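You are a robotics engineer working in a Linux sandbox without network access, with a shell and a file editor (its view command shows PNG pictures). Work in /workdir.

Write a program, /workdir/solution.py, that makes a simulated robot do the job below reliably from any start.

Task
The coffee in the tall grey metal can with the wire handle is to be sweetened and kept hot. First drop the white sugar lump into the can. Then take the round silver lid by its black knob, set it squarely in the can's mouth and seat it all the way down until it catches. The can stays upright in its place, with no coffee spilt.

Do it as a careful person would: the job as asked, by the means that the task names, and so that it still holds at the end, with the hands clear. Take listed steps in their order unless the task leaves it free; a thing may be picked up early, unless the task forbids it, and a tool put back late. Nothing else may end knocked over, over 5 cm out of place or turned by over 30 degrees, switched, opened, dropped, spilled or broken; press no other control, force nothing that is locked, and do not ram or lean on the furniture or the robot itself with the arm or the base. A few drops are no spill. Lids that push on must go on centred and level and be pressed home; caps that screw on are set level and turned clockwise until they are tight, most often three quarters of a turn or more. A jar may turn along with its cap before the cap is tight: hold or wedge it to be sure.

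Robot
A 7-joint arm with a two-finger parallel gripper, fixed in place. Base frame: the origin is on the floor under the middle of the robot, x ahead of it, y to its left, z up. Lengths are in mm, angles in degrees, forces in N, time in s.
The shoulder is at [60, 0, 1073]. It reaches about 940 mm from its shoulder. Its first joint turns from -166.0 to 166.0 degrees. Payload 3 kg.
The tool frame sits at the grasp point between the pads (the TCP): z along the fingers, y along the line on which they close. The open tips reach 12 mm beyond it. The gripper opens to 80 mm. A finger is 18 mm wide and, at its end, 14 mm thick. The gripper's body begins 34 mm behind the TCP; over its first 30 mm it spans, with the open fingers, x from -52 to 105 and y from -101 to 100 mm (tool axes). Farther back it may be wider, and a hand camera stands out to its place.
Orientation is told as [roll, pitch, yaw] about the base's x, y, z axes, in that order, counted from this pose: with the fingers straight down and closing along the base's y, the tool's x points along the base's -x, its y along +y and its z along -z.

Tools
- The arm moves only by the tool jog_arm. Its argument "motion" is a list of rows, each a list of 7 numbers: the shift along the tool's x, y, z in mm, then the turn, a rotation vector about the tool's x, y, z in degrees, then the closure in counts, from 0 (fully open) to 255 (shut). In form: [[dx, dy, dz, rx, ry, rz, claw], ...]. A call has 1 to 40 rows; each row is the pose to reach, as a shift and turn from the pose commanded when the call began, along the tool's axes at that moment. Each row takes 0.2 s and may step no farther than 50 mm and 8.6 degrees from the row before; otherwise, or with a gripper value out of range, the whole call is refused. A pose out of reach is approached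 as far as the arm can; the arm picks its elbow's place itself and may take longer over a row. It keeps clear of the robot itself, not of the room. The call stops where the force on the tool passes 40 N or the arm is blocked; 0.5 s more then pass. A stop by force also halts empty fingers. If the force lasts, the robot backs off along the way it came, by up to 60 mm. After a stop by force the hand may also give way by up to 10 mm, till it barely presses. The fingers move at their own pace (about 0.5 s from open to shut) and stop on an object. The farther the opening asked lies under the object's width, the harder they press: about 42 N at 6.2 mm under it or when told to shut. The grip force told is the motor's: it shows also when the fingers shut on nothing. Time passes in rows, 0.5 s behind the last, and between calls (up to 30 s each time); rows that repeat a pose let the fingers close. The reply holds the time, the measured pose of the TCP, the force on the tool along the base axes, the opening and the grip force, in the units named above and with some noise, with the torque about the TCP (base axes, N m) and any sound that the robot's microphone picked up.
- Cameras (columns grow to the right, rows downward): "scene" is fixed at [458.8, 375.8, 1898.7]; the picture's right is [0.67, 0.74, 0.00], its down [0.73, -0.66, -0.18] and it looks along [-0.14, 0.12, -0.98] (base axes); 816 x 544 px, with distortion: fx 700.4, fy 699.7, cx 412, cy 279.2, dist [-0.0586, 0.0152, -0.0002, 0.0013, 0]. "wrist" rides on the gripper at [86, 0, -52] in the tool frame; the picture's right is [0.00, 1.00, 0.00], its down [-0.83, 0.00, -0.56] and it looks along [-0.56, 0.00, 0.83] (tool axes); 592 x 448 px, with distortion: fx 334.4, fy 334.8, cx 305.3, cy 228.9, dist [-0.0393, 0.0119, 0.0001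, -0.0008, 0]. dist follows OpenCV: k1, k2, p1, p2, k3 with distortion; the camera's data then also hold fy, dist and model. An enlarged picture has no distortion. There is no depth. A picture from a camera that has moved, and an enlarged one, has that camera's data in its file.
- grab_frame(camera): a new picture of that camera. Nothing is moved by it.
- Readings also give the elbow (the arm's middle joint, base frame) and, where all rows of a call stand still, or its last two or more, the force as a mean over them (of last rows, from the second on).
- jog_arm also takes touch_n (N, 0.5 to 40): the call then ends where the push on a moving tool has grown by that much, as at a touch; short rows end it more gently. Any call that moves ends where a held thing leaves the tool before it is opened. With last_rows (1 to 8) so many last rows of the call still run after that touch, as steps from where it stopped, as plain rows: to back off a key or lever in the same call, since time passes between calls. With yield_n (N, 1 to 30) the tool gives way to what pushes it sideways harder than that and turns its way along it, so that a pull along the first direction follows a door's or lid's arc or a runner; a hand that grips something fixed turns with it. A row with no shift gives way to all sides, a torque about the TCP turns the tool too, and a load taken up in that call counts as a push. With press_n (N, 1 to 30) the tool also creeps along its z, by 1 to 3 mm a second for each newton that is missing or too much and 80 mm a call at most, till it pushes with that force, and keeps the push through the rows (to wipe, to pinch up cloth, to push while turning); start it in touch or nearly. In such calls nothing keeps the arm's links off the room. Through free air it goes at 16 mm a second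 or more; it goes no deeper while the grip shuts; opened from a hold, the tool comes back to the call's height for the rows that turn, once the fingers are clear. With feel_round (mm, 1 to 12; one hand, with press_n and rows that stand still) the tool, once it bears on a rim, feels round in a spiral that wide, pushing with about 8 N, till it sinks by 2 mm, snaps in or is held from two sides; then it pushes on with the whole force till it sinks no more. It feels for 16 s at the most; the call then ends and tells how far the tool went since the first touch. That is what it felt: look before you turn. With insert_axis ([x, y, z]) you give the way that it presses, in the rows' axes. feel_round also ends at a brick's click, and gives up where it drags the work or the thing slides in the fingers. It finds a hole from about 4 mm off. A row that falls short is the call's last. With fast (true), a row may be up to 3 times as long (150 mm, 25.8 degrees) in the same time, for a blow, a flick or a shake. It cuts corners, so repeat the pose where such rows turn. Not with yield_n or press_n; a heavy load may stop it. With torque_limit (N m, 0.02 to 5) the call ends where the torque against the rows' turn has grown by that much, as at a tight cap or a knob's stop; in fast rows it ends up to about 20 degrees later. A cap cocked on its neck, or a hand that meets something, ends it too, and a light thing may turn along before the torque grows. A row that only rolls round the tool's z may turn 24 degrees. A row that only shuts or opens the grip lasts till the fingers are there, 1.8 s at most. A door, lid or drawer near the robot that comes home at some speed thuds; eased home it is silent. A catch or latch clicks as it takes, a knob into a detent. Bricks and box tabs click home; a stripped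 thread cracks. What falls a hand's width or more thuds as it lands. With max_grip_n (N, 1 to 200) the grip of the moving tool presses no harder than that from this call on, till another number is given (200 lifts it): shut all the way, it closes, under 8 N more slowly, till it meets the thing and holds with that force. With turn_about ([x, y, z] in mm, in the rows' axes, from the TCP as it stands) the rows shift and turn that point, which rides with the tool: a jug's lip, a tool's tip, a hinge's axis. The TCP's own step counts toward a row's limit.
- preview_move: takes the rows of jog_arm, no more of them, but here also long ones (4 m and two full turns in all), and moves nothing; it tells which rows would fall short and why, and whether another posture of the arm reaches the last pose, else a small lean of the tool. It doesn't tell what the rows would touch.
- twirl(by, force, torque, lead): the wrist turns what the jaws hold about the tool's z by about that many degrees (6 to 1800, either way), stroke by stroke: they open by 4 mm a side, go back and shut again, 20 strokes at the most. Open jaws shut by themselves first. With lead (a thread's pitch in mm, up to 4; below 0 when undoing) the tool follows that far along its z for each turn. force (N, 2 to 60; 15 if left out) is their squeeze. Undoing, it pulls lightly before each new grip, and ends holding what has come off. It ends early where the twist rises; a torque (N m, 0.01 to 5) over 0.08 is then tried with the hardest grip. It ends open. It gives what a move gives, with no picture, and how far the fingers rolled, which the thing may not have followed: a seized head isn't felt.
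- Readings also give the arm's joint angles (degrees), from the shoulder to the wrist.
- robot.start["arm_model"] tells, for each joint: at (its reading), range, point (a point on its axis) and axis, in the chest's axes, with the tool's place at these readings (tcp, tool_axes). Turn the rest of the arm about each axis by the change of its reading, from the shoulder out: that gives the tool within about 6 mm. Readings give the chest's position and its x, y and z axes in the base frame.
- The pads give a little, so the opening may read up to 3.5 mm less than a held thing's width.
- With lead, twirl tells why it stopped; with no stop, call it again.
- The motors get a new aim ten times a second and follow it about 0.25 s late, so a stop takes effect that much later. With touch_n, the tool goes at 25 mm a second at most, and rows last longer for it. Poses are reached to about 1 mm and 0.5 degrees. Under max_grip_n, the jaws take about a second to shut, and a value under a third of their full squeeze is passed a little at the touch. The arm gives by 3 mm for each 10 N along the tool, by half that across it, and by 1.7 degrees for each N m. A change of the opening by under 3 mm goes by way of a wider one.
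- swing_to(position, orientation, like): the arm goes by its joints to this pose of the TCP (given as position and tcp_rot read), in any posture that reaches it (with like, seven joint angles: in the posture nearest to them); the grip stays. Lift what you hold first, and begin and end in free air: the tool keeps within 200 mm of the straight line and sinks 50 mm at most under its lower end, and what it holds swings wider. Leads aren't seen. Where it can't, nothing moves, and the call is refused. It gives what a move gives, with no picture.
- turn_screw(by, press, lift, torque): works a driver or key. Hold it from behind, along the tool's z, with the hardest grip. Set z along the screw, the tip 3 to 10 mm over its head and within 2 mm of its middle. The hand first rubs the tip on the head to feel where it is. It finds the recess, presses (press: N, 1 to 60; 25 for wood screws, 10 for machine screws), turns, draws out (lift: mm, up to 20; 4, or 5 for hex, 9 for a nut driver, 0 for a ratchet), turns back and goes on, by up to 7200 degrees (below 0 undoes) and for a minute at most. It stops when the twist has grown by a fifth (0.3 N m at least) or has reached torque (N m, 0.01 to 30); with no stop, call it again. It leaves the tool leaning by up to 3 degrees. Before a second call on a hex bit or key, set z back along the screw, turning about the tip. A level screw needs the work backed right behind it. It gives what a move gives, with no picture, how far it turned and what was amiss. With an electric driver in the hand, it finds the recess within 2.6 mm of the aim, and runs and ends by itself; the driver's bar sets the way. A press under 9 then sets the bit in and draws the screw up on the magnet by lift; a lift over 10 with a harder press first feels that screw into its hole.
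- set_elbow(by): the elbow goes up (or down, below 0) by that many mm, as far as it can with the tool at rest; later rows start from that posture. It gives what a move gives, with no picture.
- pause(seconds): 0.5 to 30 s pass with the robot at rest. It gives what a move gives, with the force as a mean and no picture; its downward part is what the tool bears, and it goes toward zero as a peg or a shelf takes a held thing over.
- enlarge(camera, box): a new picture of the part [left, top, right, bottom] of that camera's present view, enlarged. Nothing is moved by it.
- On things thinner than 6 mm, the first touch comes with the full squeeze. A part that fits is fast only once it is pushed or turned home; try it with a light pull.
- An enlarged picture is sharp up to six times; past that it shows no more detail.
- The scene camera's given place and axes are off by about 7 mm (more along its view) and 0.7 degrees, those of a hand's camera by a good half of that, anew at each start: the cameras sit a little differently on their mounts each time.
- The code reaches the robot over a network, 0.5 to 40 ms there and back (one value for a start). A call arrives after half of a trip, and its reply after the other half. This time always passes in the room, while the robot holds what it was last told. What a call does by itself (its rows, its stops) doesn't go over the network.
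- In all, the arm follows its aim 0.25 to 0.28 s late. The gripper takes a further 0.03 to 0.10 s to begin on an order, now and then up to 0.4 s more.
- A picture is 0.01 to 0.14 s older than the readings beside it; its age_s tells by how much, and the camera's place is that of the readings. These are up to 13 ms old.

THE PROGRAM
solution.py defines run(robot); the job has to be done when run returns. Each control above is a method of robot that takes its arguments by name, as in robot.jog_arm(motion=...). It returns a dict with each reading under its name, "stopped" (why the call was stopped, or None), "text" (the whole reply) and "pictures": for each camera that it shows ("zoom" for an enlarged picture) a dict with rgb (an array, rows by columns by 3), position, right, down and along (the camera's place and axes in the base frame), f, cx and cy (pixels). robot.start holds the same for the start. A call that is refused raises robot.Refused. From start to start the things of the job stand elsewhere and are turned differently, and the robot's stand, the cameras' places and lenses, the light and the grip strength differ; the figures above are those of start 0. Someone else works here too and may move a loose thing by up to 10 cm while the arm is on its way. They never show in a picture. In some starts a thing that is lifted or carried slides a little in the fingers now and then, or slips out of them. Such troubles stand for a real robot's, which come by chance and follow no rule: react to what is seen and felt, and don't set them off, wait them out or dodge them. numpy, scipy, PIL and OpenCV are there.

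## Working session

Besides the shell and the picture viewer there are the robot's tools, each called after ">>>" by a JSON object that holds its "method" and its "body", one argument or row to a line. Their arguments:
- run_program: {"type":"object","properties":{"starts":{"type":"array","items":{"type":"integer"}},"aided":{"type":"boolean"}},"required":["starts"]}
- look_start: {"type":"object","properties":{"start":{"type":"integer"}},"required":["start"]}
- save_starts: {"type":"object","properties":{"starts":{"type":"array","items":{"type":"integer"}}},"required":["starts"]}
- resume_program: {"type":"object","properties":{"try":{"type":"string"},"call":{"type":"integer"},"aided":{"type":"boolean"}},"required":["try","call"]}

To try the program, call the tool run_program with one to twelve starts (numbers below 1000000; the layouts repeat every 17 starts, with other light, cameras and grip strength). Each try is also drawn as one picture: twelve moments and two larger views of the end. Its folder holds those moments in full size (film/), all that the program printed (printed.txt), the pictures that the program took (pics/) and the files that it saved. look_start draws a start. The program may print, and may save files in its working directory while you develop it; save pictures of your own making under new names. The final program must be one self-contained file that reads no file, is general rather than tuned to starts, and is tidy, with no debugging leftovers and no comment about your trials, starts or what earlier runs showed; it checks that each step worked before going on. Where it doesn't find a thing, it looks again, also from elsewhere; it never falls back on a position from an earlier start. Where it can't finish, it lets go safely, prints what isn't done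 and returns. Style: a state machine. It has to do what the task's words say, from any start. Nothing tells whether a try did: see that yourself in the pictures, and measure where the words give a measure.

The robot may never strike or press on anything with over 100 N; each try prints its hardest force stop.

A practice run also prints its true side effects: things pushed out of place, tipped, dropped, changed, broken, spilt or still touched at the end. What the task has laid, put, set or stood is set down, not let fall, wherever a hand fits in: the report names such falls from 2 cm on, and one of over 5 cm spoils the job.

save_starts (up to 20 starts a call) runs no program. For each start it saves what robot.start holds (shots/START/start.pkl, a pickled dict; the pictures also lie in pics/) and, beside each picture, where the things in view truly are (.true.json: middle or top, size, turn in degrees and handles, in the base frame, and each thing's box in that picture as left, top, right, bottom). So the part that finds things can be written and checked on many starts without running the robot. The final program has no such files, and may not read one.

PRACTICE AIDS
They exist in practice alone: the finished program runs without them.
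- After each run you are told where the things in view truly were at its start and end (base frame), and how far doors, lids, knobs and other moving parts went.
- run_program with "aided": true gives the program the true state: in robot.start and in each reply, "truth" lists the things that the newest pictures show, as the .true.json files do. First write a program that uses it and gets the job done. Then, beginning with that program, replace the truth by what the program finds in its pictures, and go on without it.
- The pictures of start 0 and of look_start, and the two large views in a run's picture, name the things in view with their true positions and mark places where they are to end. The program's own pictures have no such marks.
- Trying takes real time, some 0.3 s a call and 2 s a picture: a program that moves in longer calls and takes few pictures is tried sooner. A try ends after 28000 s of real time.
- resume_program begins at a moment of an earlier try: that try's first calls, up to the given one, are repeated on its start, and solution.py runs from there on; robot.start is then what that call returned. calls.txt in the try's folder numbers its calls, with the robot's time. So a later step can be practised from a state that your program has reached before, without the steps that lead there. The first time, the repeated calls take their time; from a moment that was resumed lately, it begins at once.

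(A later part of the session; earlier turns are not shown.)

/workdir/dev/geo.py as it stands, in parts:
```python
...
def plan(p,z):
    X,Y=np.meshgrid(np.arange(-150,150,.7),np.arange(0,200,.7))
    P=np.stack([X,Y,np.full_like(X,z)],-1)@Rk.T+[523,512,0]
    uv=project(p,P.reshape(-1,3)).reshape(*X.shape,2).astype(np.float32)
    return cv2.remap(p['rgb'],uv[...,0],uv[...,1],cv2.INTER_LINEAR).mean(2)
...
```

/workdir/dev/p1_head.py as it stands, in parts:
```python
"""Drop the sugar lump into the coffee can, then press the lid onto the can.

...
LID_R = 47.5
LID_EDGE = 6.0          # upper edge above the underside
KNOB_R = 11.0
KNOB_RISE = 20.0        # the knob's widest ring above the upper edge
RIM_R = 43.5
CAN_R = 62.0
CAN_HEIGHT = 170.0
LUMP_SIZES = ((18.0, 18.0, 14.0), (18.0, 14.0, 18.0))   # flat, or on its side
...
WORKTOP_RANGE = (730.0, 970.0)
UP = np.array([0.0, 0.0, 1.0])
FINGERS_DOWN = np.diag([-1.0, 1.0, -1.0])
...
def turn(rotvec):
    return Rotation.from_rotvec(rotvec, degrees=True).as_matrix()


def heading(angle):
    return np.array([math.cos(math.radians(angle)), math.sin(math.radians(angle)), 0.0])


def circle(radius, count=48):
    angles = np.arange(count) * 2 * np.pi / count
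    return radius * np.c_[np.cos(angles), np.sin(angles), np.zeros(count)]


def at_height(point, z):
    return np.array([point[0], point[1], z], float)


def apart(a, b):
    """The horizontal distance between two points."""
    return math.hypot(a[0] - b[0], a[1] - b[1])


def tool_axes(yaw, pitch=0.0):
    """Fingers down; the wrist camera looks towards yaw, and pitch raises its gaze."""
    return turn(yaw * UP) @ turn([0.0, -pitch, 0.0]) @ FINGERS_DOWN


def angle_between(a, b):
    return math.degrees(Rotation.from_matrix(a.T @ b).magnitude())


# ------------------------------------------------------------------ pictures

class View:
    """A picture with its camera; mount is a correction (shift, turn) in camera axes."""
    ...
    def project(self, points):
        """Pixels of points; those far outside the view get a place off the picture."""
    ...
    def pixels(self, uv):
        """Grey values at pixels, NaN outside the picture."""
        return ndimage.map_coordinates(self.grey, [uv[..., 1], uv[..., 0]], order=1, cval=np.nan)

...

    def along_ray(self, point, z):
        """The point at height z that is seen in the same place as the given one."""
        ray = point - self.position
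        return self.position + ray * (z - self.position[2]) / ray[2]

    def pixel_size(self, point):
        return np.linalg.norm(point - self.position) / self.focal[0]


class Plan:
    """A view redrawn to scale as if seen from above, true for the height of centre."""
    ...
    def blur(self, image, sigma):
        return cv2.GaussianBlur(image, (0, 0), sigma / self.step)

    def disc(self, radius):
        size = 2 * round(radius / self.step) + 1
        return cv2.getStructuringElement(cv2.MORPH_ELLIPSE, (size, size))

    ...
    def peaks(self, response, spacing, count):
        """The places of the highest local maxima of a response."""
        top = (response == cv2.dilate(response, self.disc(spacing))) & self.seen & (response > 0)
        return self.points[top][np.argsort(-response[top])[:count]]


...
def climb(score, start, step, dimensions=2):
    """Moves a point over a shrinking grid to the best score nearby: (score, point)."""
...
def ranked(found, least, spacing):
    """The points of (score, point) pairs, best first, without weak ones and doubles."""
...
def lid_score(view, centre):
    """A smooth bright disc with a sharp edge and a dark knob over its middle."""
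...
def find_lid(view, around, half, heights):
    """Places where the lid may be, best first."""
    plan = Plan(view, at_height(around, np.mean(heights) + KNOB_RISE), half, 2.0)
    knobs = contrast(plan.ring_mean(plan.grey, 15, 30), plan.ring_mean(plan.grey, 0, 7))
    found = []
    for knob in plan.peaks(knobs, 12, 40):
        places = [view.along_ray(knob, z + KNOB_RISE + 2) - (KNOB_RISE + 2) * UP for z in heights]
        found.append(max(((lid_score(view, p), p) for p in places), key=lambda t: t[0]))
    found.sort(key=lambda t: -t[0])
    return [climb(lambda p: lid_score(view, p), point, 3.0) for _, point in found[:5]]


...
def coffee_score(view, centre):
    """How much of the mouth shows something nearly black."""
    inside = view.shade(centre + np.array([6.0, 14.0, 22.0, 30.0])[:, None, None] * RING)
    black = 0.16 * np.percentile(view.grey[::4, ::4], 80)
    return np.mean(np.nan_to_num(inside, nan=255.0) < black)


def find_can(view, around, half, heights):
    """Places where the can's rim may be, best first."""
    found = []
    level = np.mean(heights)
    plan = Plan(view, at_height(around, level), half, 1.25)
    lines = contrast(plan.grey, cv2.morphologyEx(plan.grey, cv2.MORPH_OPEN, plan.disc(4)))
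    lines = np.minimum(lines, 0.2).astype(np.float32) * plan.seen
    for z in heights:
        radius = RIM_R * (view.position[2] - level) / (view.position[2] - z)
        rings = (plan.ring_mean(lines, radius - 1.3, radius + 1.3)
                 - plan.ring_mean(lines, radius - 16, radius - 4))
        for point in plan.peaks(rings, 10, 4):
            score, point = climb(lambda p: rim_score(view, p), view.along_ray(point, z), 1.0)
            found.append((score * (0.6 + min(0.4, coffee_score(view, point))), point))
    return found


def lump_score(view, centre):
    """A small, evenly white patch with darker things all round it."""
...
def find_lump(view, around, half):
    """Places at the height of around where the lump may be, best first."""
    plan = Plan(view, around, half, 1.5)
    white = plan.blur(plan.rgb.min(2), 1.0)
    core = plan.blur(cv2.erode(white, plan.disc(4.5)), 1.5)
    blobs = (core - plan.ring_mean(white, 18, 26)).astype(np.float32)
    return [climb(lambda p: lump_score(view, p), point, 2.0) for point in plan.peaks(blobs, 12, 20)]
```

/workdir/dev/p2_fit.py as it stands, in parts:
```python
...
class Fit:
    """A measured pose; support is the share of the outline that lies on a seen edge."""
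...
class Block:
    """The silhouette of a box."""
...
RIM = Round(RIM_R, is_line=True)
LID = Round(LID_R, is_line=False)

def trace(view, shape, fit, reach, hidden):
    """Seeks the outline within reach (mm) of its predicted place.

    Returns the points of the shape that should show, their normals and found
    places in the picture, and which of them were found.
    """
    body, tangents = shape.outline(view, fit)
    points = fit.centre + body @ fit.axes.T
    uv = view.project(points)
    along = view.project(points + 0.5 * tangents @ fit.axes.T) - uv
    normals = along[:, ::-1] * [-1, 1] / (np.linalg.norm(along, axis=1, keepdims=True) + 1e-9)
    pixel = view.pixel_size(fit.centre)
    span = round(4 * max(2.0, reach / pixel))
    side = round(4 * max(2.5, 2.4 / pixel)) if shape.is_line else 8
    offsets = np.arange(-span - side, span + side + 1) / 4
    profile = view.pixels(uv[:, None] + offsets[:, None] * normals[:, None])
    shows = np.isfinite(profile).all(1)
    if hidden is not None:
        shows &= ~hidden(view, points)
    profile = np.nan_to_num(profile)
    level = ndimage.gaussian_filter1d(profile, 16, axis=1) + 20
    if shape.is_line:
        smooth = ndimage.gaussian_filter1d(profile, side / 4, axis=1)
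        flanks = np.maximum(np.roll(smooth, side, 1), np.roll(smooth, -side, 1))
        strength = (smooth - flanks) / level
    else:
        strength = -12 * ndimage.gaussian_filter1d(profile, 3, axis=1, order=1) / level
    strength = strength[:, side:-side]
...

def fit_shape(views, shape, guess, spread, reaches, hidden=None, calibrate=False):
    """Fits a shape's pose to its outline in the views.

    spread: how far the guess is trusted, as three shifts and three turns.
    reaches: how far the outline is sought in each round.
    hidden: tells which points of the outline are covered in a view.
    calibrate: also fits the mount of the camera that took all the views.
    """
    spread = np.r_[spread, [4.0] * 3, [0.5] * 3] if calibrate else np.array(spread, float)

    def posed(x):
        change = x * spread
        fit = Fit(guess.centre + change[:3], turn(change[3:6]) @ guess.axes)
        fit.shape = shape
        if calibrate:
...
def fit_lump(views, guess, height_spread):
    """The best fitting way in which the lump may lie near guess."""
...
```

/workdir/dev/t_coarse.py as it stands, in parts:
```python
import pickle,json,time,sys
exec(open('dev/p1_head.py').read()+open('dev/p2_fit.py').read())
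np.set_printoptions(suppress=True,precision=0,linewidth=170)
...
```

View /workdir/pics/t.png

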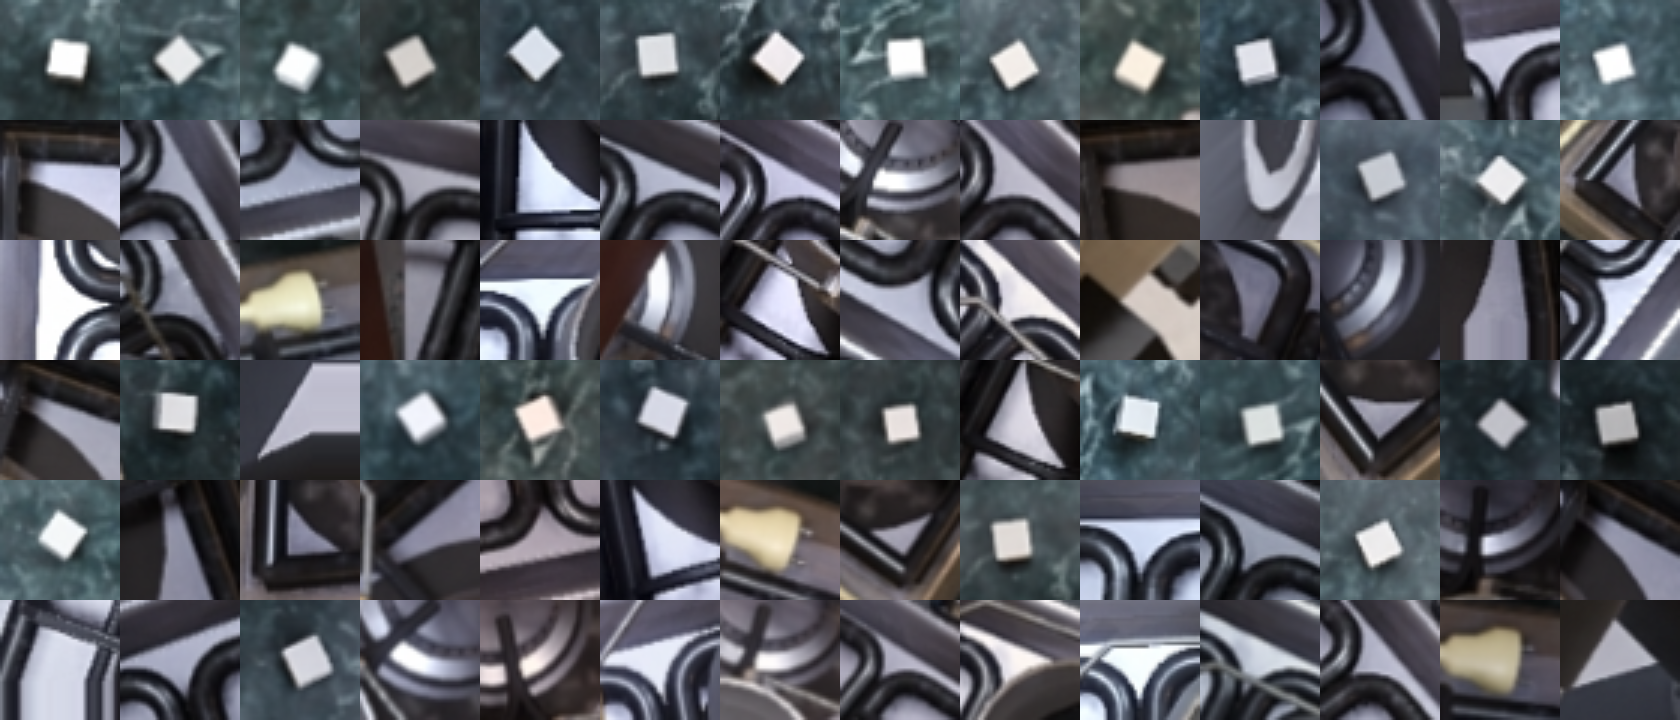

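```bash
cd /workdir && python3 - <<'EOF'
import re
h=open('dev/p1_head.py').read()
h=h.replace('''    def along_ray(self, point, z):''','''    def cover(self, points):
        """Blanks the part of the picture that a convex body with these corners hides."""
        mask = np.zeros(self.grey.shape, np.uint8)
        cv2.fillConvexPoly(mask, cv2.convexHull(np.round(self.project(points)).astype(np.int32)), 1)
        self.grey[mask > 0] = np.nan

    def along_ray(self, point, z):''')
h=h.replace('''"""Grey values at pixels, NaN outside the picture."""''','''"""Grey values at pixels, NaN where covered or outside the picture."""''')
h=h.replace("np.percentile(view.grey[::4, ::4], 80)","np.nanpercentile(view.grey[::4, ::4], 80)")
h=h.replace('''    return [climb(lambda p: lid_score(view, p), point, 3.0) for _, point in found[:5]]''','''    return ranked([climb(lambda p: lid_score(view, p), p, 3.0) for _, p in found[:5]], 0.25, 30)''')
h=h.replace('''point))), point))
    return found''','''point))), point))
    return ranked(found, 0.35, 40)''')
h=h.replace('''    return [climb(lambda p: lump_score(view, p), point, 2.0) for point in plan.peaks(blobs, 12, 20)]''','''    found = [climb(lambda p: lump_score(view, p), p, 2.0) for p in plan.peaks(blobs, 12, 20)]
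    return ranked(found, 0.1, 15)''')
open('dev/p1_head.py','w').write(h)
f=open('dev/p2_fit.py').read()
f=f.replace("def trace(view, shape, fit, reach, hidden):","def trace(view, shape, fit, reach):").replace('''    if hidden is not None:
        shows &= ~hidden(view, points)
''','').replace("reaches, hidden=None, calibrate=False","reaches, calibrate=False").replace("    hidden: tells which points of the outline are covered in a view.\n","").replace("trace(view, shape, fit, reach, hidden)","trace(view, shape, fit, reach)")
f+='''

def best_fit(fits, least):
    """The fit with the most support (the first of equals), if that is enough."""
    best = None
    for fit in fits:
        if fit.support >= least and (best is None or fit.support > best.support):
            best = fit
            if fit.support > 0.95:
                break
    return best


def crossing(views, points):
    """Where the rays from each view's camera through its point come closest."""
    matrix, vector = np.zeros((3, 3)), np.zeros(3)
    for view, point in zip(views, points):
        ray = (point - view.position) / np.linalg.norm(point - view.position)
        across = np.eye(3) - np.outer(ray, ray)
        matrix += across
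        vector += across @ point
    return np.linalg.solve(matrix + 1e-6 * np.eye(3), vector + 1e-6 * points[-1])


def spot_can(view, around, half, heights):
    fits = (fit_shape([view], RIM, Fit(place), [20, 20, np.ptp(heights) + 1, 0, 0, 0], (5, 3, 2))
            for place in find_can(view, around, half, heights)[:3])
    return best_fit(fits, 0.55)


def spot_lid(view, around, half, heights):
    tilt = 10 if view.pixel_size(at_height(around, np.mean(heights))) < 1.3 else 0
    fits = (fit_shape([view], LID, Fit(place), [30, 30, 80, tilt, tilt, 0], (8, 5, 3, 2))
            for place in find_lid(view, around, half, heights)[:3])
    return best_fit(fits, 0.6)


def spot_lump(view, around, half):
    return best_fit((fit_lump([view], place, 0) for place in find_lump(view, around, half)[:6]), 0.8)
'''
open('dev/p2_fit.py','w').write(f)
EOF
cat > dev/p3_arm.py <<'EOF'


# ------------------------------------------------------------------- the arm

TIP_REACH = 12.0        # of the fingertips beyond the TCP
FULL_OPENING = 80.0


class Pose:
    """A place and axes of the tool."""

    def __init__(self, position, axes):
        self.position = np.array(position, float)
        self.axes = axes

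    def shifted(self, shift):
        return Pose(self.position + shift, self.axes)

    def backed_off(self, distance):
        return self.shifted(-distance * self.axes[:, 2])

    def towards(self, other, share):
        rotvec = Rotation.from_matrix(other.axes @ self.axes.T).as_rotvec(degrees=True)
        return Pose(self.position + share * (other.position - self.position),
                    turn(share * rotvec) @ self.axes)

    def to_base(self, points):
        return self.position + np.asarray(points) @ self.axes.T


class Arm:
    """Moves in base coordinates, and keeps the latest readings."""

    def __init__(self, robot):
        self.robot = robot
        self.mount = np.zeros(6)
        self.claw = 0
        self.sounds = ""
        self.read(robot.start)
        self.aim = self.pose
        model = robot.start["arm_model"]
        shoulder, elbow, wrist = (np.array(model["point"][i]) for i in (1, 3, 5))
        along = np.array(model["tool_axes"]) @ (wrist - model["tcp"])
        self.shoulder = shoulder + robot.start["chest position"]
        self.span = np.linalg.norm(elbow - shoulder) + np.linalg.norm(wrist - elbow)
        self.wrist_behind = abs(along[2])
        self.wrist_aside = math.hypot(along[0], along[1])

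    def read(self, reply):
        rotation = Rotation.from_euler("xyz", reply["tcp_rot"], degrees=True)
        self.pose = Pose(reply["position"], rotation.as_matrix() @ FINGERS_DOWN)
        self.opening = reply["gripper_width"]
        self.force = np.array(reply.get("mean force", reply["wrist_force"]), float)
        self.stopped = reply["stopped"]
        self.sounds += " " + str(reply.get("heard") or "")

    def bearing(self, point):
        return math.degrees(math.atan2(point[1] - self.shoulder[1], point[0] - self.shoulder[0]))

    def slack(self, pose):
        """How far the arm is from being stretched at a pose."""
        to_shoulder = self.shoulder - pose.backed_off(self.wrist_behind).position
        along = to_shoulder @ pose.axes[:, 2]
        across = math.sqrt(max(0.0, to_shoulder @ to_shoulder - along ** 2))
        return self.span - math.hypot(along, across - self.wrist_aside)

    def within_reach(self, pose):
        """The pose, drawn in towards the shoulder as far as needed."""
        inward = -heading(self.bearing(pose.position))
        while self.slack(pose) < 15 and apart(pose.position, self.shoulder) > 300:
            pose = pose.shifted(4 * inward)
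        return pose

    def jog(self, poses, **options):
        """Runs through the poses as rows; tells whether all of them ran."""
        for first in range(0, len(poses), 40):
            rows = []
            for pose in poses[first:first + 40]:
                shift = self.aim.axes.T @ (pose.position - self.aim.position)
                rotvec = Rotation.from_matrix(self.aim.axes.T @ pose.axes).as_rotvec(degrees=True)
                rows.append([*map(float, shift), *map(float, rotvec), self.claw])
            self.read(self.robot.jog_arm(motion=rows, **options))
            astray = np.linalg.norm(self.pose.position - pose.position) > 4
            self.aim = self.pose if self.stopped or astray else pose
            if self.stopped:
                return False
        return True

    def move(self, *waypoints, step=40.0, **options):
        """Goes along straight lines, and comes to rest at the last waypoint."""
        poses, start = [], self.aim
        for goal in waypoints:
            count = math.ceil(max(np.linalg.norm(goal.position - start.position) / step,
                                  angle_between(start.axes, goal.axes) / 8.0, 1))
            poses += [start.towards(goal, (i + 1) / count) for i in range(count)]
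            start = goal
        return self.jog(poses + [start] * 2, **options)

    def settle(self, goal, tolerance=0.6):
        """Goes to a pose and takes out what the arm misses it by."""
        for _ in range(4):
            if not self.move(goal, step=20.0):
                return False
            if (np.linalg.norm(self.pose.position - goal.position) < tolerance
                    and angle_between(self.pose.axes, goal.axes) < 0.6):
                break
            self.aim = self.pose
        return True

    def feel_to(self, goal, force=3.0):
        """Goes slowly to a pose; tells whether it got there without touching anything."""
        return self.move(goal, step=5.0, touch_n=force)

    def press(self, force, rows, **options):
        self.jog([self.aim] * rows, press_n=force, **options)
        self.aim = self.pose

    def set_opening(self, opening):
        """The fingers take this opening during the next move."""
        self.claw = round(255 * (1 - opening / FULL_OPENING))

    def grip(self, opening, **options):
        self.set_opening(opening)
        self.jog([self.aim] * 2, **options)

    def look(self, camera="wrist"):
        picture = self.robot.grab_frame(camera=camera)["pictures"][camera]
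        if camera == "scene":
            return View(picture)
        view = View(picture, self.mount)
        for side in (-1, 1):
            view.cover(self.pose.to_base([(x, side * (self.opening / 2 + y), z) for x in (-10, 10)
                                          for y, z in ((-1, 13), (16, 13), (-1, -30), (42, -30))]))
        return view


# ------------------------------------------------------------ choosing a grasp

def grid(xs, ys, z):
    return np.array([(x, y, z) for x in xs for y in ys], float)


HAND_BODY = np.r_[grid((-30, 0, 30), np.linspace(-101, 101, 13), -34),      # palm
                  grid((-52,), (-22, 0, 22), -36),                           # box on its back
                  grid((55, 80, 105), (-24, 0, 24), -38)]                    # camera


def fingertips(opening):
    ys = opening / 2 + np.array([0.0, 7.0, 14.0])
    return grid((-9, 0, 9), np.r_[ys, -ys], TIP_REACH)


def cylinder_gap(points, top, radius):
    """Distances from an upright cylinder with that top; below 0 inside it."""
    across = np.hypot(*(points[:, :2] - top[:2]).T) - radius
    above = points[:, 2] - top[2]
    return np.hypot(np.maximum(across, 0), np.maximum(above, 0)) + np.minimum(np.maximum(across, above), 0)


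class Surroundings:
    """What stands around a thing: known cylinders, and whatever doesn't look like worktop."""
    CLUTTER_HEIGHT = 28.0

    def __init__(self, view, centre, radius, ground, cylinders):
        self.ground = ground
        self.cylinders = cylinders
        self.plan = plan = Plan(view, at_height(centre, ground + 10), 180, 2.0)
        red, green, blue = np.moveaxis(plan.blur(plan.rgb, 3.0), 2, 0)
        total = red + green + blue + 30
        looks = np.dstack([(green - red) / total / 0.055, (green - blue) / total / 0.06,
                           np.log(total) / 0.9])
        distance = np.hypot(*np.moveaxis(plan.points[..., :2] - centre[:2], 2, 0))
        worktop = np.median(looks[(distance > radius) & (distance < radius + 30)], axis=0)
        clutter = (np.linalg.norm(looks - worktop, axis=2) > 1) & (distance > radius) & plan.seen
        for top, width in cylinders:
            clutter &= np.hypot(*np.moveaxis(plan.points[..., :2] - top[:2], 2, 0)) > width + 6
        self.clutter = cv2.morphologyEx(clutter.astype(np.uint8), cv2.MORPH_OPEN, plan.disc(2))
        self.free = cv2.distanceTransform(1 - self.clutter, cv2.DIST_L2, 3) * plan.step

    def free_radius(self, points):
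        cells = (points[:, :2] - self.plan.points[0, 0, :2]) / self.plan.step
        return ndimage.map_coordinates(self.free, cells.T[::-1], order=1, mode="nearest")

    def gap(self, points):
        """The least distance of the points from anything that stands on the ground."""
        above = np.maximum(points[:, 2] - self.ground - self.CLUTTER_HEIGHT, 0)
        gaps = [np.hypot(self.free_radius(points), above)]
        gaps += [cylinder_gap(points, top, radius) for top, radius in self.cylinders]
        return np.min(gaps)

    def risk(self, path, opening):
        """A cost for how closely the hand passes things on a path that ends in a grasp."""
        poses = [a.towards(b, share) for a, b in zip(path, path[1:]) for share in (0.25, 0.5, 0.75, 1)]
        body = np.concatenate([pose.to_base(HAND_BODY) for pose in poses])
        tips = np.concatenate([pose.to_base(fingertips(opening)) for pose in poses])
        body_gap = min(self.gap(body), body[:, 2].min() - self.ground)
        overhang = np.mean(self.free_radius(path[-1].to_base(HAND_BODY)) < 5)
        return max(0, 16 - body_gap) ** 2 / 4 + max(0, 10 - self.gap(tips)) ** 2 / 2 + 10 * overhang
EOF
cat > dev/p4_job.py <<'EOF'


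# ----------------------------------------------------------- the loose things

class Lump:
    name = "sugar lump"
    opening = 34.0
    squeeze = 15.0
    widths = (9.0, 27.0)
    radius = 18.0
    hover = 50.0

    def spot(self, view, around, half, worktop):
        return spot_lump(view, at_height(around, worktop + 7), half)

    def measure(self, views, earlier):
        """Its pose from an earlier view and a close one; None if they disagree."""
        close = spot_lump(views[1], earlier.centre, 30)
        if close is None:
            return None
        close.centre = crossing(views, [earlier.centre, close.centre])
        fits = (fit_shape(views, Block(size), Fit(close.centre, turn(yaw * UP) @ close.axes),
                          [4, 4, 8, 0, 0, 15], (3, 2, 1.5))
                for size, yaw in zip(LUMP_SIZES + LUMP_SIZES[1:], (0, 0, 90)))
        return best_fit(fits, 0.6)

    def confirm(self, view, fit):
        return best_fit([fit_shape([view], fit.shape, fit, [4, 4, 1, 0, 0, 10], (4, 2, 1.5))], 0.55)

    def ground(self, fit):
        return fit.centre[2] - fit.shape.size[2] / 2

    def yaws(self, fit):
        """The yaws at which the fingers meet two faces, each with a cost."""
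        return [(fit.yaw + side + skew, abs(skew)) for side in range(0, 360, 90) for skew in (0, -10, 10)]

    def grasp(self, fit, yaw, pitch):
        axes = tool_axes(yaw, pitch)
        lowest = (fingertips(self.opening) @ axes.T)[:, 2].min()
        rise = self.ground(fit) + 2.5 - lowest - fit.centre[2]
        return Pose(fit.centre - axes[:, 2] * rise / -axes[2, 2], axes)


class Lid:
    name = "lid"
    opening = 46.0
    squeeze = 200.0
    widths = (6.0, 26.0)
    radius = LID_R + 8
    hover = 45.0

    def spot(self, view, around, half, worktop):
        for low, high in ((-30, 100), (100, 300)):
            fit = spot_lid(view, around, half, worktop + np.arange(low, high, 12.0))
            if fit is not None:
                return fit
        return None

    def measure(self, views, earlier):
        """Its pose from an earlier view and a close one; None if they disagree."""
        close = fit_shape(views[1:], LID, earlier, [8, 8, 8, 8, 8, 0], (10, 5, 3, 2))
        return best_fit([fit_shape(views, LID, close, [4, 4, 4, 5, 5, 0], (3, 2))], 0.55)

    def confirm(self, view, fit):
        return best_fit([fit_shape([view], LID, fit, [3, 3, 2, 1, 1, 0], (4, 2, 1.5))], 0.5)

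    def ground(self, fit):
        return fit.centre[2] - LID_EDGE

    def yaws(self, fit):
        return [(yaw, 0) for yaw in range(0, 360, 15)]

    def grasp(self, fit, yaw, pitch):
        normal = fit.axes[:, 2] if fit.tilt > 3 else UP
        return Pose(fit.centre + KNOB_RISE * normal, upright(normal).T @ tool_axes(yaw, pitch))


def upright(normal):
    """The shortest turn that brings a direction to the vertical."""
    axis = np.cross(normal, UP)
    size = np.linalg.norm(axis)
    return turn(axis / max(size, 1e-9) * math.degrees(math.atan2(size, normal[2])))


# ---------------------------------------------------------- the state machine

class Job:
    """Each state is a method that does one step, checks it and returns the next state."""
    MOST_VISITS = 10
    TRAVEL_HEIGHT = 75.0    # of the TCP above the can's rim
    SEARCH_HALF = 950.0

    def __init__(self, robot):
        self.arm = Arm(robot)
        self.first_scene = View(robot.start["pictures"]["scene"])
        self.lump, self.lid = Lump(), Lid()
        self.thing = self.lump      # the thing being fetched
        self.places = {}            # where each loose thing was last seen
        self.worktop = None
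        self.can = None
        self.sighting = None        # the thing's latest fit, and the view from above
        self.overview = None
        self.choice = None          # yaw and pitch of the grasp
        self.blocked = []           # choices at which the hand touched something
        self.path = []              # from the travel height down to the grasp
        self.lid_in_hand = None
        self.may_be_in_can = False
        self.presses = 0
        self.sweetened = False
        self.closed = False

    def run(self):
        state, visits = self.survey, {}
        while state is not None:
            key = (state.__name__, self.thing.name)
            visits[key] = visits.get(key, 0) + 1
            if visits[key] > self.MOST_VISITS:
                state = self.give_up(f"too many tries at '{state.__name__}' with the {self.thing.name}")
                continue
            try:
                state = state()
            except self.arm.robot.Refused as refusal:
                state = self.give_up(f"a move was refused: {refusal}")
        if not self.sweetened:
            print("Not done: the sugar lump is not in the can.")
        if not self.closed:
            print("Not done: the lid is not seated on the can.")
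        if self.sweetened and self.closed:
            print("Done: the sugar is in the coffee and the lid has caught.")

    # Helpers

    @property
    def travel_z(self):
        return self.can[2] + self.TRAVEL_HEIGHT

    def holding(self):
        return self.arm.claw == 255 and self.thing.widths[0] < self.arm.opening < self.thing.widths[1]

    def rise(self):
        """Takes the hand up to the travel height, back along its path if it came by one."""
        arm = self.arm
        z = arm.pose.position[2]
        way = [pose for pose in reversed(self.path[:-1]) if pose.position[2] > z + 3]
        if not way and self.can is not None and z < self.travel_z - 10:
            way = [arm.within_reach(Pose(at_height(arm.aim.position, self.travel_z), arm.aim.axes))]
        arrived = not way or arm.move(*way)
        if arrived:
            self.path = []
        return arrived

    def travel(self, goal):
        """Goes to a pose without passing under the travel height on the way."""
        arm = self.arm
        if not self.rise():
            return False
        way = [arm.within_reach(goal)]
        if arm.pose.position[2] > goal.position[2] + 60:
            way.insert(0, Pose(at_height(arm.aim.position, goal.position[2] + 50), arm.aim.axes))
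        return arm.move(*way)

    def above(self, point, before, z, swing=0.0, pitch=0.0):
        """A pose short of a point, with the wrist camera turned to it."""
        yaw = self.arm.bearing(point) + swing
        return Pose(at_height(point, z) - before * heading(yaw), tool_axes(yaw, pitch))

    def stand_back(self, bearing):
        z = self.arm.pose.position[2] if self.can is None else self.travel_z + 60
        place = at_height(self.arm.shoulder + 400 * heading(bearing), z)
        self.travel(Pose(place, tool_axes(bearing)))

    def views_around(self, first=None):
        """Pictures of the whole place, with the arm standing elsewhere each time."""
        arm = self.arm
        yield first or arm.look("scene")
        bearing = arm.bearing(arm.pose.position if self.can is None else self.can)
        for swing in (15, 45, -20):
            self.stand_back(bearing + swing)
            yield arm.look("scene")
            yield arm.look()

    def over_can(self, height):
        """Holds the tool over the can, tilted as the thing in the fingers needs it."""
        goal = self.above(self.can, 0, self.can[2] + height, pitch=self.choice[1])
        return self.travel(goal)

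    def track_can(self, view):
        """Updates the can's place from a view of its rim; tells whether it showed."""
        fit = fit_shape([view], RIM, Fit(self.can), [4, 4, 0, 0, 0, 0], (6, 3, 2))
        if fit.support < 0.6:
            return False
        self.can = fit.centre
        return True

    def see_held_lid(self, view):
        """Measures the lid in the fingers, which it may have slid in."""
        pose = self.arm.pose
        guess = Fit(pose.to_base(self.lid_in_hand.centre), pose.axes @ self.lid_in_hand.axes)
        starts = ((0, (3, 2, 1.5)), (0, (10, 6, 3, 2)), (-12, (10, 6, 3, 2)), (12, (10, 6, 3, 2)))
        fits = (fit_shape([view], LID, swung(guess, pose, angle), [5, 5, 5, 6, 6, 0], reaches)
                for angle, reaches in starts)
        fit = best_fit(fits, 0.55)
        if fit is not None:
            self.lid_in_hand = Fit(pose.axes.T @ (fit.centre - pose.position), pose.axes.T @ fit.axes)
        return fit

    def seating_pose(self, height):
        """The tool's pose that holds the lid level and centred, so high above its seat."""
        axes = self.arm.aim.axes
        axes = upright(axes @ self.lid_in_hand.axes[:, 2]) @ axes
        return Pose(self.can + (LID_EDGE + height) * UP - axes @ self.lid_in_hand.centre, axes)

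    def give_up(self, reason):
        """Sets down what is held where it was taken from, and takes the hand away."""
        print(f"Giving up: {reason}.")
        arm = self.arm
        try:
            if self.holding():
                top, hover, grasp = self.way_down(self.sighting, *self.choice)
                if self.travel(top) and arm.move(hover):
                    arm.feel_to(grasp.shifted(-3 * UP))
                arm.grip(self.thing.opening)
                self.path = [top, hover, grasp]
            if self.can is not None:
                self.stand_back(arm.bearing(self.can) + 15)
        except arm.robot.Refused as refusal:
            print(f"The hand could not be withdrawn: {refusal}")

    def way_down(self, fit, yaw, pitch):
        """The poses at the travel height, just over the thing, and at the grasp."""
        grasp = self.thing.grasp(fit, yaw, pitch)
        hover = grasp.backed_off(self.thing.hover)
        top = Pose(at_height(hover.position, max(self.travel_z, hover.position[2])), grasp.axes)
        distance = apart(top.position, self.can)
        if hover.position[2] < self.can[2] and distance < 190:
            top = top.shifted((190 / distance - 1) * at_height(top.position - self.can, 0))
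        return [self.arm.within_reach(top), hover, grasp]

    def choose_grasp(self, fit):
        """The yaw and pitch that are in reach and keep the hand clearest; None if none is."""
        cylinders = [(self.can, CAN_R + 2), (self.can - CAN_HEIGHT * UP, CAN_R + 28)]
        if self.thing is self.lump:
            lid = self.places[self.lid]
            cylinders += [(lid + 3 * UP, LID_R), (lid + (KNOB_RISE + 6) * UP, KNOB_R)]
        near = Surroundings(self.overview, fit.centre, self.thing.radius,
                            self.thing.ground(fit), cylinders)
        bearing = self.arm.bearing(fit.centre)
        options = []
        for (yaw, cost), pitch in itertools.product(self.thing.yaws(fit), (0, 6, 12, 18, 25)):
            swing = (yaw - bearing + 180) % 360 - 180
            path = self.way_down(fit, yaw, pitch)
            slack = min(self.arm.slack(pose) for pose in path)
            if abs(swing) > 105 or slack < 6:
                continue
            cost += near.risk(path, self.thing.opening) + pitch + abs(swing) / 15 + max(0, 15 - slack)
            cost += sum(200 * math.exp(-(angle_between(path[-1].axes, axes) / 20) ** 2)
                        for axes in self.blocked)
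            options.append((cost, (yaw, pitch)))
        return min(options)[1] if options else None

    # States: getting to know the place

    def survey(self):
        """Finds the lid, which also gives the worktop's height, and the can."""
        middle = self.arm.shoulder
        for view in self.views_around(self.first_scene):
            if self.worktop is None:
                lid = spot_lid(view, middle, self.SEARCH_HALF, np.arange(*WORKTOP_RANGE, 15.0))
                if lid is None:
                    continue
                self.places[self.lid] = lid.centre
                self.worktop = self.lid.ground(lid)
            can = spot_can(view, middle, self.SEARCH_HALF, self.can_heights())
            if can is not None:
                self.can = can.centre
                lump = self.lump.spot(view, middle, self.SEARCH_HALF, self.worktop)
                if lump is not None:
                    self.places[self.lump] = lump.centre
                return self.measure_can
        return self.give_up("the lid was not found" if self.worktop is None else "the can was not found")

    def can_heights(self):
        return self.worktop + CAN_HEIGHT + np.arange(-10, 140, 15.0)

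    def search_can(self):
        for view in self.views_around():
            can = spot_can(view, self.arm.shoulder, self.SEARCH_HALF, self.can_heights())
            if can is not None:
                self.can = at_height(can.centre, self.can[2])
                if not self.arm.mount.any():
                    return self.measure_can
                self.travel(self.above(self.can, -10, self.can[2] + 95))
                can = spot_can(self.arm.look(), self.can, 90, [self.can[2]])
                self.can = self.can if can is None else at_height(can.centre, self.can[2])
                return self.carry if self.holding() else self.look_down
        return self.give_up("the can was not found")

    def measure_can(self):
        """Looks at the rim from four sides, which also calibrates the wrist camera."""
        arm = self.arm
        self.travel(self.above(self.can, 25, self.can[2] + 85))
        views = [arm.look()]
        rim = spot_can(views[0], self.can, 150, self.can[2] + np.arange(-45, 46, 9.0))
        if rim is None:
            return self.search_can
        rise = rim.centre[2] - self.can[2]
        self.can = rim.centre
        for before, swing, pitch in ((35, 0, 28), (0, -55, 0), (0, 55, 0)):
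            arm.move(self.above(self.can, before, self.can[2] + 68, swing, pitch))
            views.append(arm.look())
        fit = fit_shape(views, RIM, rim, [10, 10, 10, 0, 0, 0], (12, 8, 4, 2, 1.5), calibrate=True)
        if fit.support < 0.5:
            return self.measure_can
        self.worktop += rise + fit.centre[2] - self.can[2]
        self.can, arm.mount = fit.centre, fit.mount
        return self.look_down if self.lump in self.places else self.search

    # States: fetching the lump or the lid

    def search(self):
        """Looks everywhere for the thing."""
        for view in self.views_around():
            fit = self.thing.spot(view, self.arm.shoulder, self.SEARCH_HALF, self.worktop)
            if fit is not None:
                self.places[self.thing] = fit.centre
                return self.look_down
        if self.thing is self.lump and self.may_be_in_can:
            return self.sweeten_done
        return self.give_up(f"the {self.thing.name} was not found")

    def look_down(self):
        """Finds the thing from the travel height, and chooses how to grasp it."""
        arm, place = self.arm, self.places[self.thing]
        self.rise()
        arm.set_opening(FULL_OPENING)
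        self.travel(self.above(place, 45, max(self.travel_z, place[2] + 100)))
        self.overview = view = arm.look()
        lid = self.lid.spot(view, self.places[self.lid], 170, self.worktop)
        if lid is not None:
            self.places[self.lid] = lid.centre
        fit = lid if self.thing is self.lid else self.lump.spot(view, place, 170, self.worktop)
        if fit is None:
            return self.search
        self.sighting, self.places[self.thing] = fit, fit.centre
        self.choice = self.choose_grasp(fit)
        return self.reach if self.choice else self.give_up(f"the {self.thing.name} is out of reach")

    def reach(self):
        """Brings the open fingers around the thing, looking again on the way and at the end."""
        arm, thing = self.arm, self.thing
        self.path = self.way_down(self.sighting, *self.choice)
        arm.set_opening(thing.opening)
        if not arm.move(*self.path[:2]):
            self.blocked.append(self.path[1].axes)
            return self.look_down
        fit = thing.measure([self.overview, arm.look()], self.sighting)
        if fit is None:
            return self.look_down
        twist = (fit.yaw - self.sighting.yaw + 45) % 90 - 45 if thing is self.lump else 0
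        self.sighting, self.choice = fit, (self.choice[0] + twist, self.choice[1])
        self.path = self.way_down(fit, *self.choice)
        for _ in range(3):
            grasp = self.path[-1]
            if not arm.feel_to(grasp):
                if arm.pose.position[2] > grasp.position[2] + 4:
                    self.blocked.append(grasp.axes)
                    return self.look_down
                arm.move(arm.pose.shifted(2 * UP))
            fit = thing.confirm(arm.look(), fit)
            if fit is None:
                return self.look_down
            self.sighting = fit
            self.path = self.way_down(fit, *self.choice)
            if apart(self.path[-1].position, arm.pose.position) < 1.5:
                break
            arm.aim = arm.pose
        return self.grasp

    def grasp(self):
        arm = self.arm
        arm.grip(0, max_grip_n=self.thing.squeeze)
        if not self.holding():
            arm.grip(self.thing.opening)
            return self.look_down
        if self.thing is self.lid:
            pose, fit = arm.pose, self.sighting
            self.lid_in_hand = Fit(pose.axes.T @ (fit.centre - pose.position), pose.axes.T @ fit.axes)
        self.blocked, arm.sounds = [], ""
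        return self.carry

    def carry(self):
        """Takes the thing over the can, and checks that both are where they should be."""
        arm = self.arm
        arrived = self.over_can(self.TRAVEL_HEIGHT if self.thing is self.lump else 92)
        if not self.holding():
            return self.lost
        if not arrived:
            return self.carry
        view = arm.look()
        if self.thing is self.lid:
            lid = self.see_held_lid(view)
            if lid is None:
                return self.put_back
            view.cover(lid.centre + np.r_[circle(LID_R + 1), circle(LID_R + 1) - (LID_EDGE + 1) * UP]
                       @ lid.axes.T)
        if not self.track_can(view):
            return self.search_can
        return self.drop_lump if self.thing is self.lump else self.align_lid

    def lost(self):
        """The thing has left the fingers."""
        arm = self.arm
        arm.grip(self.thing.opening)
        position = arm.pose.position
        print(f"The {self.thing.name} slipped out of the fingers.")
        if self.thing is self.lump:
            distance = apart(position, self.can)
            if distance < RIM_R - 20 and position[2] < self.can[2] + 15:
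                return self.sweeten_done
            self.may_be_in_can = distance < CAN_R + 20 and "thud" not in arm.sounds
        self.places[self.thing] = at_height(position, self.worktop)
        return self.look_down

    def put_back(self):
        """Sets the thing down where it was taken from, to grasp it anew."""
        arm = self.arm
        top, hover, grasp = self.way_down(self.sighting, *self.choice)
        if self.travel(top):
            self.path = [top, hover, grasp]
            if arm.move(hover):
                arm.feel_to(grasp.shifted(-3 * UP))
        arm.grip(self.thing.opening)
        return self.look_down

    # States: the sugar

    def drop_lump(self):
        """Lets the lump go inside the can's mouth."""
        arm = self.arm
        axes = tool_axes(arm.bearing(self.can))
        arrived = (arm.move(Pose(self.can + 30 * UP, axes), step=20.0)
                   and arm.feel_to(Pose(self.can - 12 * UP, axes)))
        if not self.holding():
            return self.lost
        if not arrived:
            return self.carry
        arm.grip(arm.opening + 10)
        self.rise()
        arm.grip(0)
        return self.drop_lump if self.holding() else self.sweeten_done

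    def sweeten_done(self):
        self.sweetened = True
        self.thing, self.blocked = self.lid, []
        return self.look_down

    # States: the lid

    def align_lid(self):
        """Holds the lid level and centred just over the mouth."""
        arm = self.arm
        for height in (14, 8, 6, 6):
            arm.settle(self.seating_pose(height))
            if not self.holding():
                return self.lost
            lid = self.see_held_lid(arm.look())
            if lid is None:
                return self.carry
            if height < 10 and apart(lid.centre, self.can) < 1.0 and lid.tilt < 1.5:
                break
        return self.press_lid

    def press_lid(self):
        """Sets the lid on the mouth and presses until it catches."""
        arm = self.arm
        arm.sounds = ""
        arm.feel_to(self.seating_pose(-8))
        if not self.holding():
            return self.lost
        arm.press(min(20 + 5 * self.presses, 30), 12)
        if "snap" not in arm.sounds and self.holding():
            arm.press(25, 20, feel_round=4)
        self.presses += 1
        arm.press(2, 8)
        if "snap" in arm.sounds and "pop" not in arm.sounds:
            return self.release_lid
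        return self.carry if self.holding() else self.lost

    def release_lid(self):
        """Lets go, and sees that the lid has stayed level and centred on the can."""
        arm = self.arm
        arm.grip(self.lid.opening)
        self.rise()
        guess = Fit(self.can + LID_EDGE * UP)
        lid = fit_shape([arm.look()], LID, guess, [5, 5, 5, 5, 5, 0], (6, 3, 2))
        askew = lid.support > 0.5 and (np.linalg.norm(lid.centre - guess.centre) > 5 or lid.tilt > 4)
        if askew or "pop" in arm.sounds:
            self.places[self.lid] = lid.centre
            return self.look_down
        self.closed = True
        return self.withdraw

    def withdraw(self):
        self.stand_back(self.arm.bearing(self.can) + 15)


def swung(fit, pose, angle):
    """A held thing's pose after it has swung about the line on which the fingers close."""
    rotation = turn(angle * pose.axes[:, 1])
    return Fit(pose.position + rotation @ (fit.centre - pose.position), rotation @ fit.axes)


def run(robot):
    Job(robot).run()
EOF
cat > dev/dbg.py <<'EOF'


# ---- development tracing
import pickle as _pk, functools as _ft
np.set_printoptions(suppress=True, precision=1, linewidth=200)
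_LOG = []
def _fmt(v):
    if isinstance(v, Fit): return f"Fit({v.centre} yaw {v.yaw:.1f} tilt {v.tilt:.1f} sup {v.support:.2f}{' mount '+str(np.round(v.mount,2).tolist()) if v.mount is not None else ''})"
    return getattr(v, '__name__', str(v))
def _wrap(owner, name):
    f = getattr(owner, name) if owner else globals()[name]
    @_ft.wraps(f)
    def g(*a, **k):
        r = f(*a, **k)
        if name != 'fit_shape' or k.get('calibrate') or (a[1] is RIM and a[3][2] == 0) or a[3] == [5, 5, 5, 5, 5, 0]: print('   ', name, '->', _fmt(r))
        return r
    if owner: setattr(owner, name, g)
    else: globals()[name] = g
for _n in ('spot_can', 'spot_lid', 'spot_lump', 'fit_shape'): _wrap(None, _n)
for _c in (Lump, Lid):
    for _n in ('measure', 'confirm'): _wrap(_c, _n)
for _n in ('see_held_lid', 'choose_grasp'): _wrap(Job, _n)
def _state(name):
    f = getattr(Job, name)
    @_ft.wraps(f)
    def g(self, *a):
        print('STATE', name, self.thing.name, 'worktop', None if self.worktop is None else round(self.worktop, 1), 'can', self.can)
        return f(self, *a)
    setattr(Job, name, g)
for _n in STATE_NAMES: _state(_n)
class _Spy:
    def __init__(s, r): s._r = r; s.start = r.start; s.Refused = r.Refused; s.n = 0; _LOG.append(('start', {}, r.start))
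    def __getattr__(s, name):
        def call(**k):
            rep = getattr(s._r, name)(**k); s.n += 1; _LOG.append((name, k, rep))
            o = {a: b for a, b in k.items() if a != 'motion'}
            if 'position' in rep:
                extra = [l for l in rep['text'].split('\n') if l.split(':')[0] not in ('time_s','position','tcp_rot','wrist_force','mean force','wrist_torque','gripper_width','finger_force','joint angles','elbow','chest position','chest axes') and not l.startswith('joints allow')]
                print(f"  #{s.n} {name} {len(k.get('motion', []))} {o or ''} t={rep['time_s']} p={rep['position']} r={rep['tcp_rot']} F={rep.get('mean force', rep['wrist_force'])} w={rep['gripper_width']} g={rep['finger_force']}", *extra)
            else: print(f"  #{s.n} {name} {o}", [(t['name'], t['centre'], t.get('yaw'), t.get('tilt')) for t in rep.get('truth', []) if t['name'] in ('sugar lump', 'milk can', 'milk can lid')] or '')
            return rep
        return call
def run(robot):
    try: Job(_Spy(robot)).run()
    finally: _pk.dump(_LOG, open('log.pkl', 'wb'))
EOF
cat > dev/build.sh <<'EOF'
#!/bin/bash
cd /workdir
cat dev/p1_head.py dev/p2_fit.py dev/p3_arm.py dev/p4_job.py > dev/clean.py
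cp dev/clean.py solution.py
if [ "$1" != clean ]; then
python3 - <<'PY' >> solution.py
import re
s=open('/workdir/dev/p4_job.py').read(); s=s[s.index('# States'):]
print('STATE_NAMES =',[n for n in re.findall(r'^    def (\w+)\(self\)',s,re.M) if n!='can_heights'])
PY
cat dev/dbg.py >> solution.py
fi
python3 -c "exec(open('/workdir/solution.py').read())"
EOF
chmod +x dev/build.sh; dev/build.sh
```

```text
(no output)
```

>>> {"method": "run_program", "body": {
  "starts": [0]
}}

```text
start 0: the program ran to its end; ended at 93 s after 59 calls; force stops 0; side effects: none; picture: runs/009_start0/film.png
truly, at the start (base frame, mm): sugar lump middle [238.0, 582.0, 857.0], turned -140.0 degrees; milk can middle [523.0, 512.0, 997.0], turned -135.0 degrees; milk can bail middle [590.0, 445.0, 1048.0], turned to -100.0 degrees (shut -100.0, open 0.0)
truly, at the end (base frame, mm): sugar lump middle [238.0, 582.0, 857.0], turned -140.0 degrees; milk can middle [523.0, 512.0, 997.0], turned -135.0 degrees; milk can bail middle [590.0, 445.0, 1048.0], turned to -100.0 degrees (shut -100.0, open 0.0); medium ring knob middle [519.0, 335.0, 876.0], turned to 0.0 degrees (shut 0.0, open 170.0)
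truly, parts that move: milk can bail turns from -100 (shut) to 0 (open) degrees: -100 at the start, -100 to -100 on the way, -100 at the end; medium ring knob turns from 0 (shut) to 170 (open) degrees: 0 at the start, 0 to 0 on the way, 0 at the end; large ring knob turns from 0 (shut) to 170 (open) degrees: 0 at the start, 0 to 0 on the way, 0 at the end; wok ring knob turns from 0 (shut) to 170 (open) degrees: 0 at the start, 0 to 0 on the way, 0 at the end; lighter button slides from 0 (shut) to 4 (open) mm: -0 at the start, -0 to -0 on the way, -0 at the end; crockery cupboard right drawer slides from 0 (shut) to 359 (open) mm: 0 at the start, 0 to 0 on the way, 0 at the end
6 p=[237.9, 576.6, 1157.6] r=[-0.1, 0.1, 41.3] F=[-0.46, -0.32, 1.02] w=33.6 g=0.1
  #44 jog_arm 6  t=69.3 p=[224.3, 534.0, 1155.9] r=[-0.1, 0.0, 73.1] F=[-0.15, -0.49, 0.23] w=80.0 g=0.0
  #45 grab_frame {'camera': 'wrist'} 
    spot_lid -> Fit([353.2 675.8 857.2] yaw -0.0 tilt 0.4 sup 1.00)
    spot_lump -> Fit([237.9 577.4 865.4] yaw 40.5 tilt 0.0 sup 1.00)
    choose_grasp -> (40.454563735019306, 0)
STATE reach sugar lump worktop 858.4 can [ 523.4  511.4 1082.2]
  #46 jog_arm 13  t=72.9 p=[238.1, 576.2, 923.9] r=[-0.2, 0.2, 40.5] F=[0.47, 0.18, -0.37] w=33.9 g=0.1
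  #47 grab_frame {'camera': 'wrist'} 
    spot_lump -> None
    measure -> None
STATE look_down sugar lump worktop 858.4 can [ 523.4  511.4 1082.2]
  #48 jog_arm 8  t=75.3 p=[235.3, 577.3, 1158.9] r=[-0.2, 0.1, 40.5] F=[-0.24, -0.63, 0.63] w=33.9 g=0.0
  #49 jog_arm 7  t=77.2 p=[224.9, 533.7, 1158.0] r=[0.1, 0.0, 72.9] F=[-0.17, -0.35, -0.18] w=80.1 g=0.1
  #50 grab_frame {'camera': 'wrist'} 
    spot_lid -> Fit([353.1 675.9 857.1] yaw -0.0 tilt 0.5 sup 1.00)
    spot_lump -> Fit([237.7 577.4 865.4] yaw 41.2 tilt 0.0 sup 1.00)
    choose_grasp -> (41.17923607461257, 0)
STATE reach sugar lump worktop 858.4 can [ 523.4  511.4 1082.2]
  #51 jog_arm 12  t=80.6 p=[237.3, 578.1, 922.6] r=[-0.1, 0.2, 41.3] F=[-0.11, 0.43, -0.7] w=34.0 g=0.1
  #52 grab_frame {'camera': 'wrist'} 
    spot_lump -> None
    measure -> None
STATE look_down sugar lump worktop 858.4 can [ 523.4  511.4 1082.2]
  #53 jog_arm 8  t=83.0 p=[238.1, 576.6, 1157.0] r=[-0.1, 0.2, 41.3] F=[0.13, -0.43, 0.83] w=34.0 g=0.1
  #54 jog_arm 6  t=84.7 p=[224.2, 534.4, 1158.0] r=[0.1, 0.1, 73.1] F=[-0.19, -0.35, 0.03] w=80.0 g=0.1
  #55 grab_frame {'camera': 'wrist'} 
    spot_lid -> Fit([353.2 675.9 857.3] yaw -0.0 tilt 0.3 sup 1.00)
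    spot_lump -> Fit([237.8 577.5 865.4] yaw 41.3 tilt 0.0 sup 1.00)
    choose_grasp -> (41.267674926655054, 0)
STATE reach sugar lump worktop 858.4 can [ 523.4  511.4 1082.2]
  #56 jog_arm 12  t=88.0 p=[239.3, 577.4, 923.7] r=[-0.1, 0.2, 41.3] F=[-0.15, 0.33, -0.59] w=34.1 g=0.1
  #57 grab_frame {'camera': 'wrist'} 
    spot_lump -> None
    measure -> None
Giving up: too many tries at 'look_down' with the sugar lump.
  #58 jog_arm 8  t=90.4 p=[236.8, 578.0, 1156.3] r=[-0.1, 0.2, 41.3] F=[-0.24, -0.12, 0.69] w=34.1 g=0.1
  #59 jog_arm 8  t=92.5 p=[242.2, 355.3, 1218.1] r=[0.0, 0.2, 62.8] F=[0.17, -0.8, 0.22] w=34.1 g=0.0
Not done: the sugar lump is not in the can.
Not done: the lid is not seated on the can.
```

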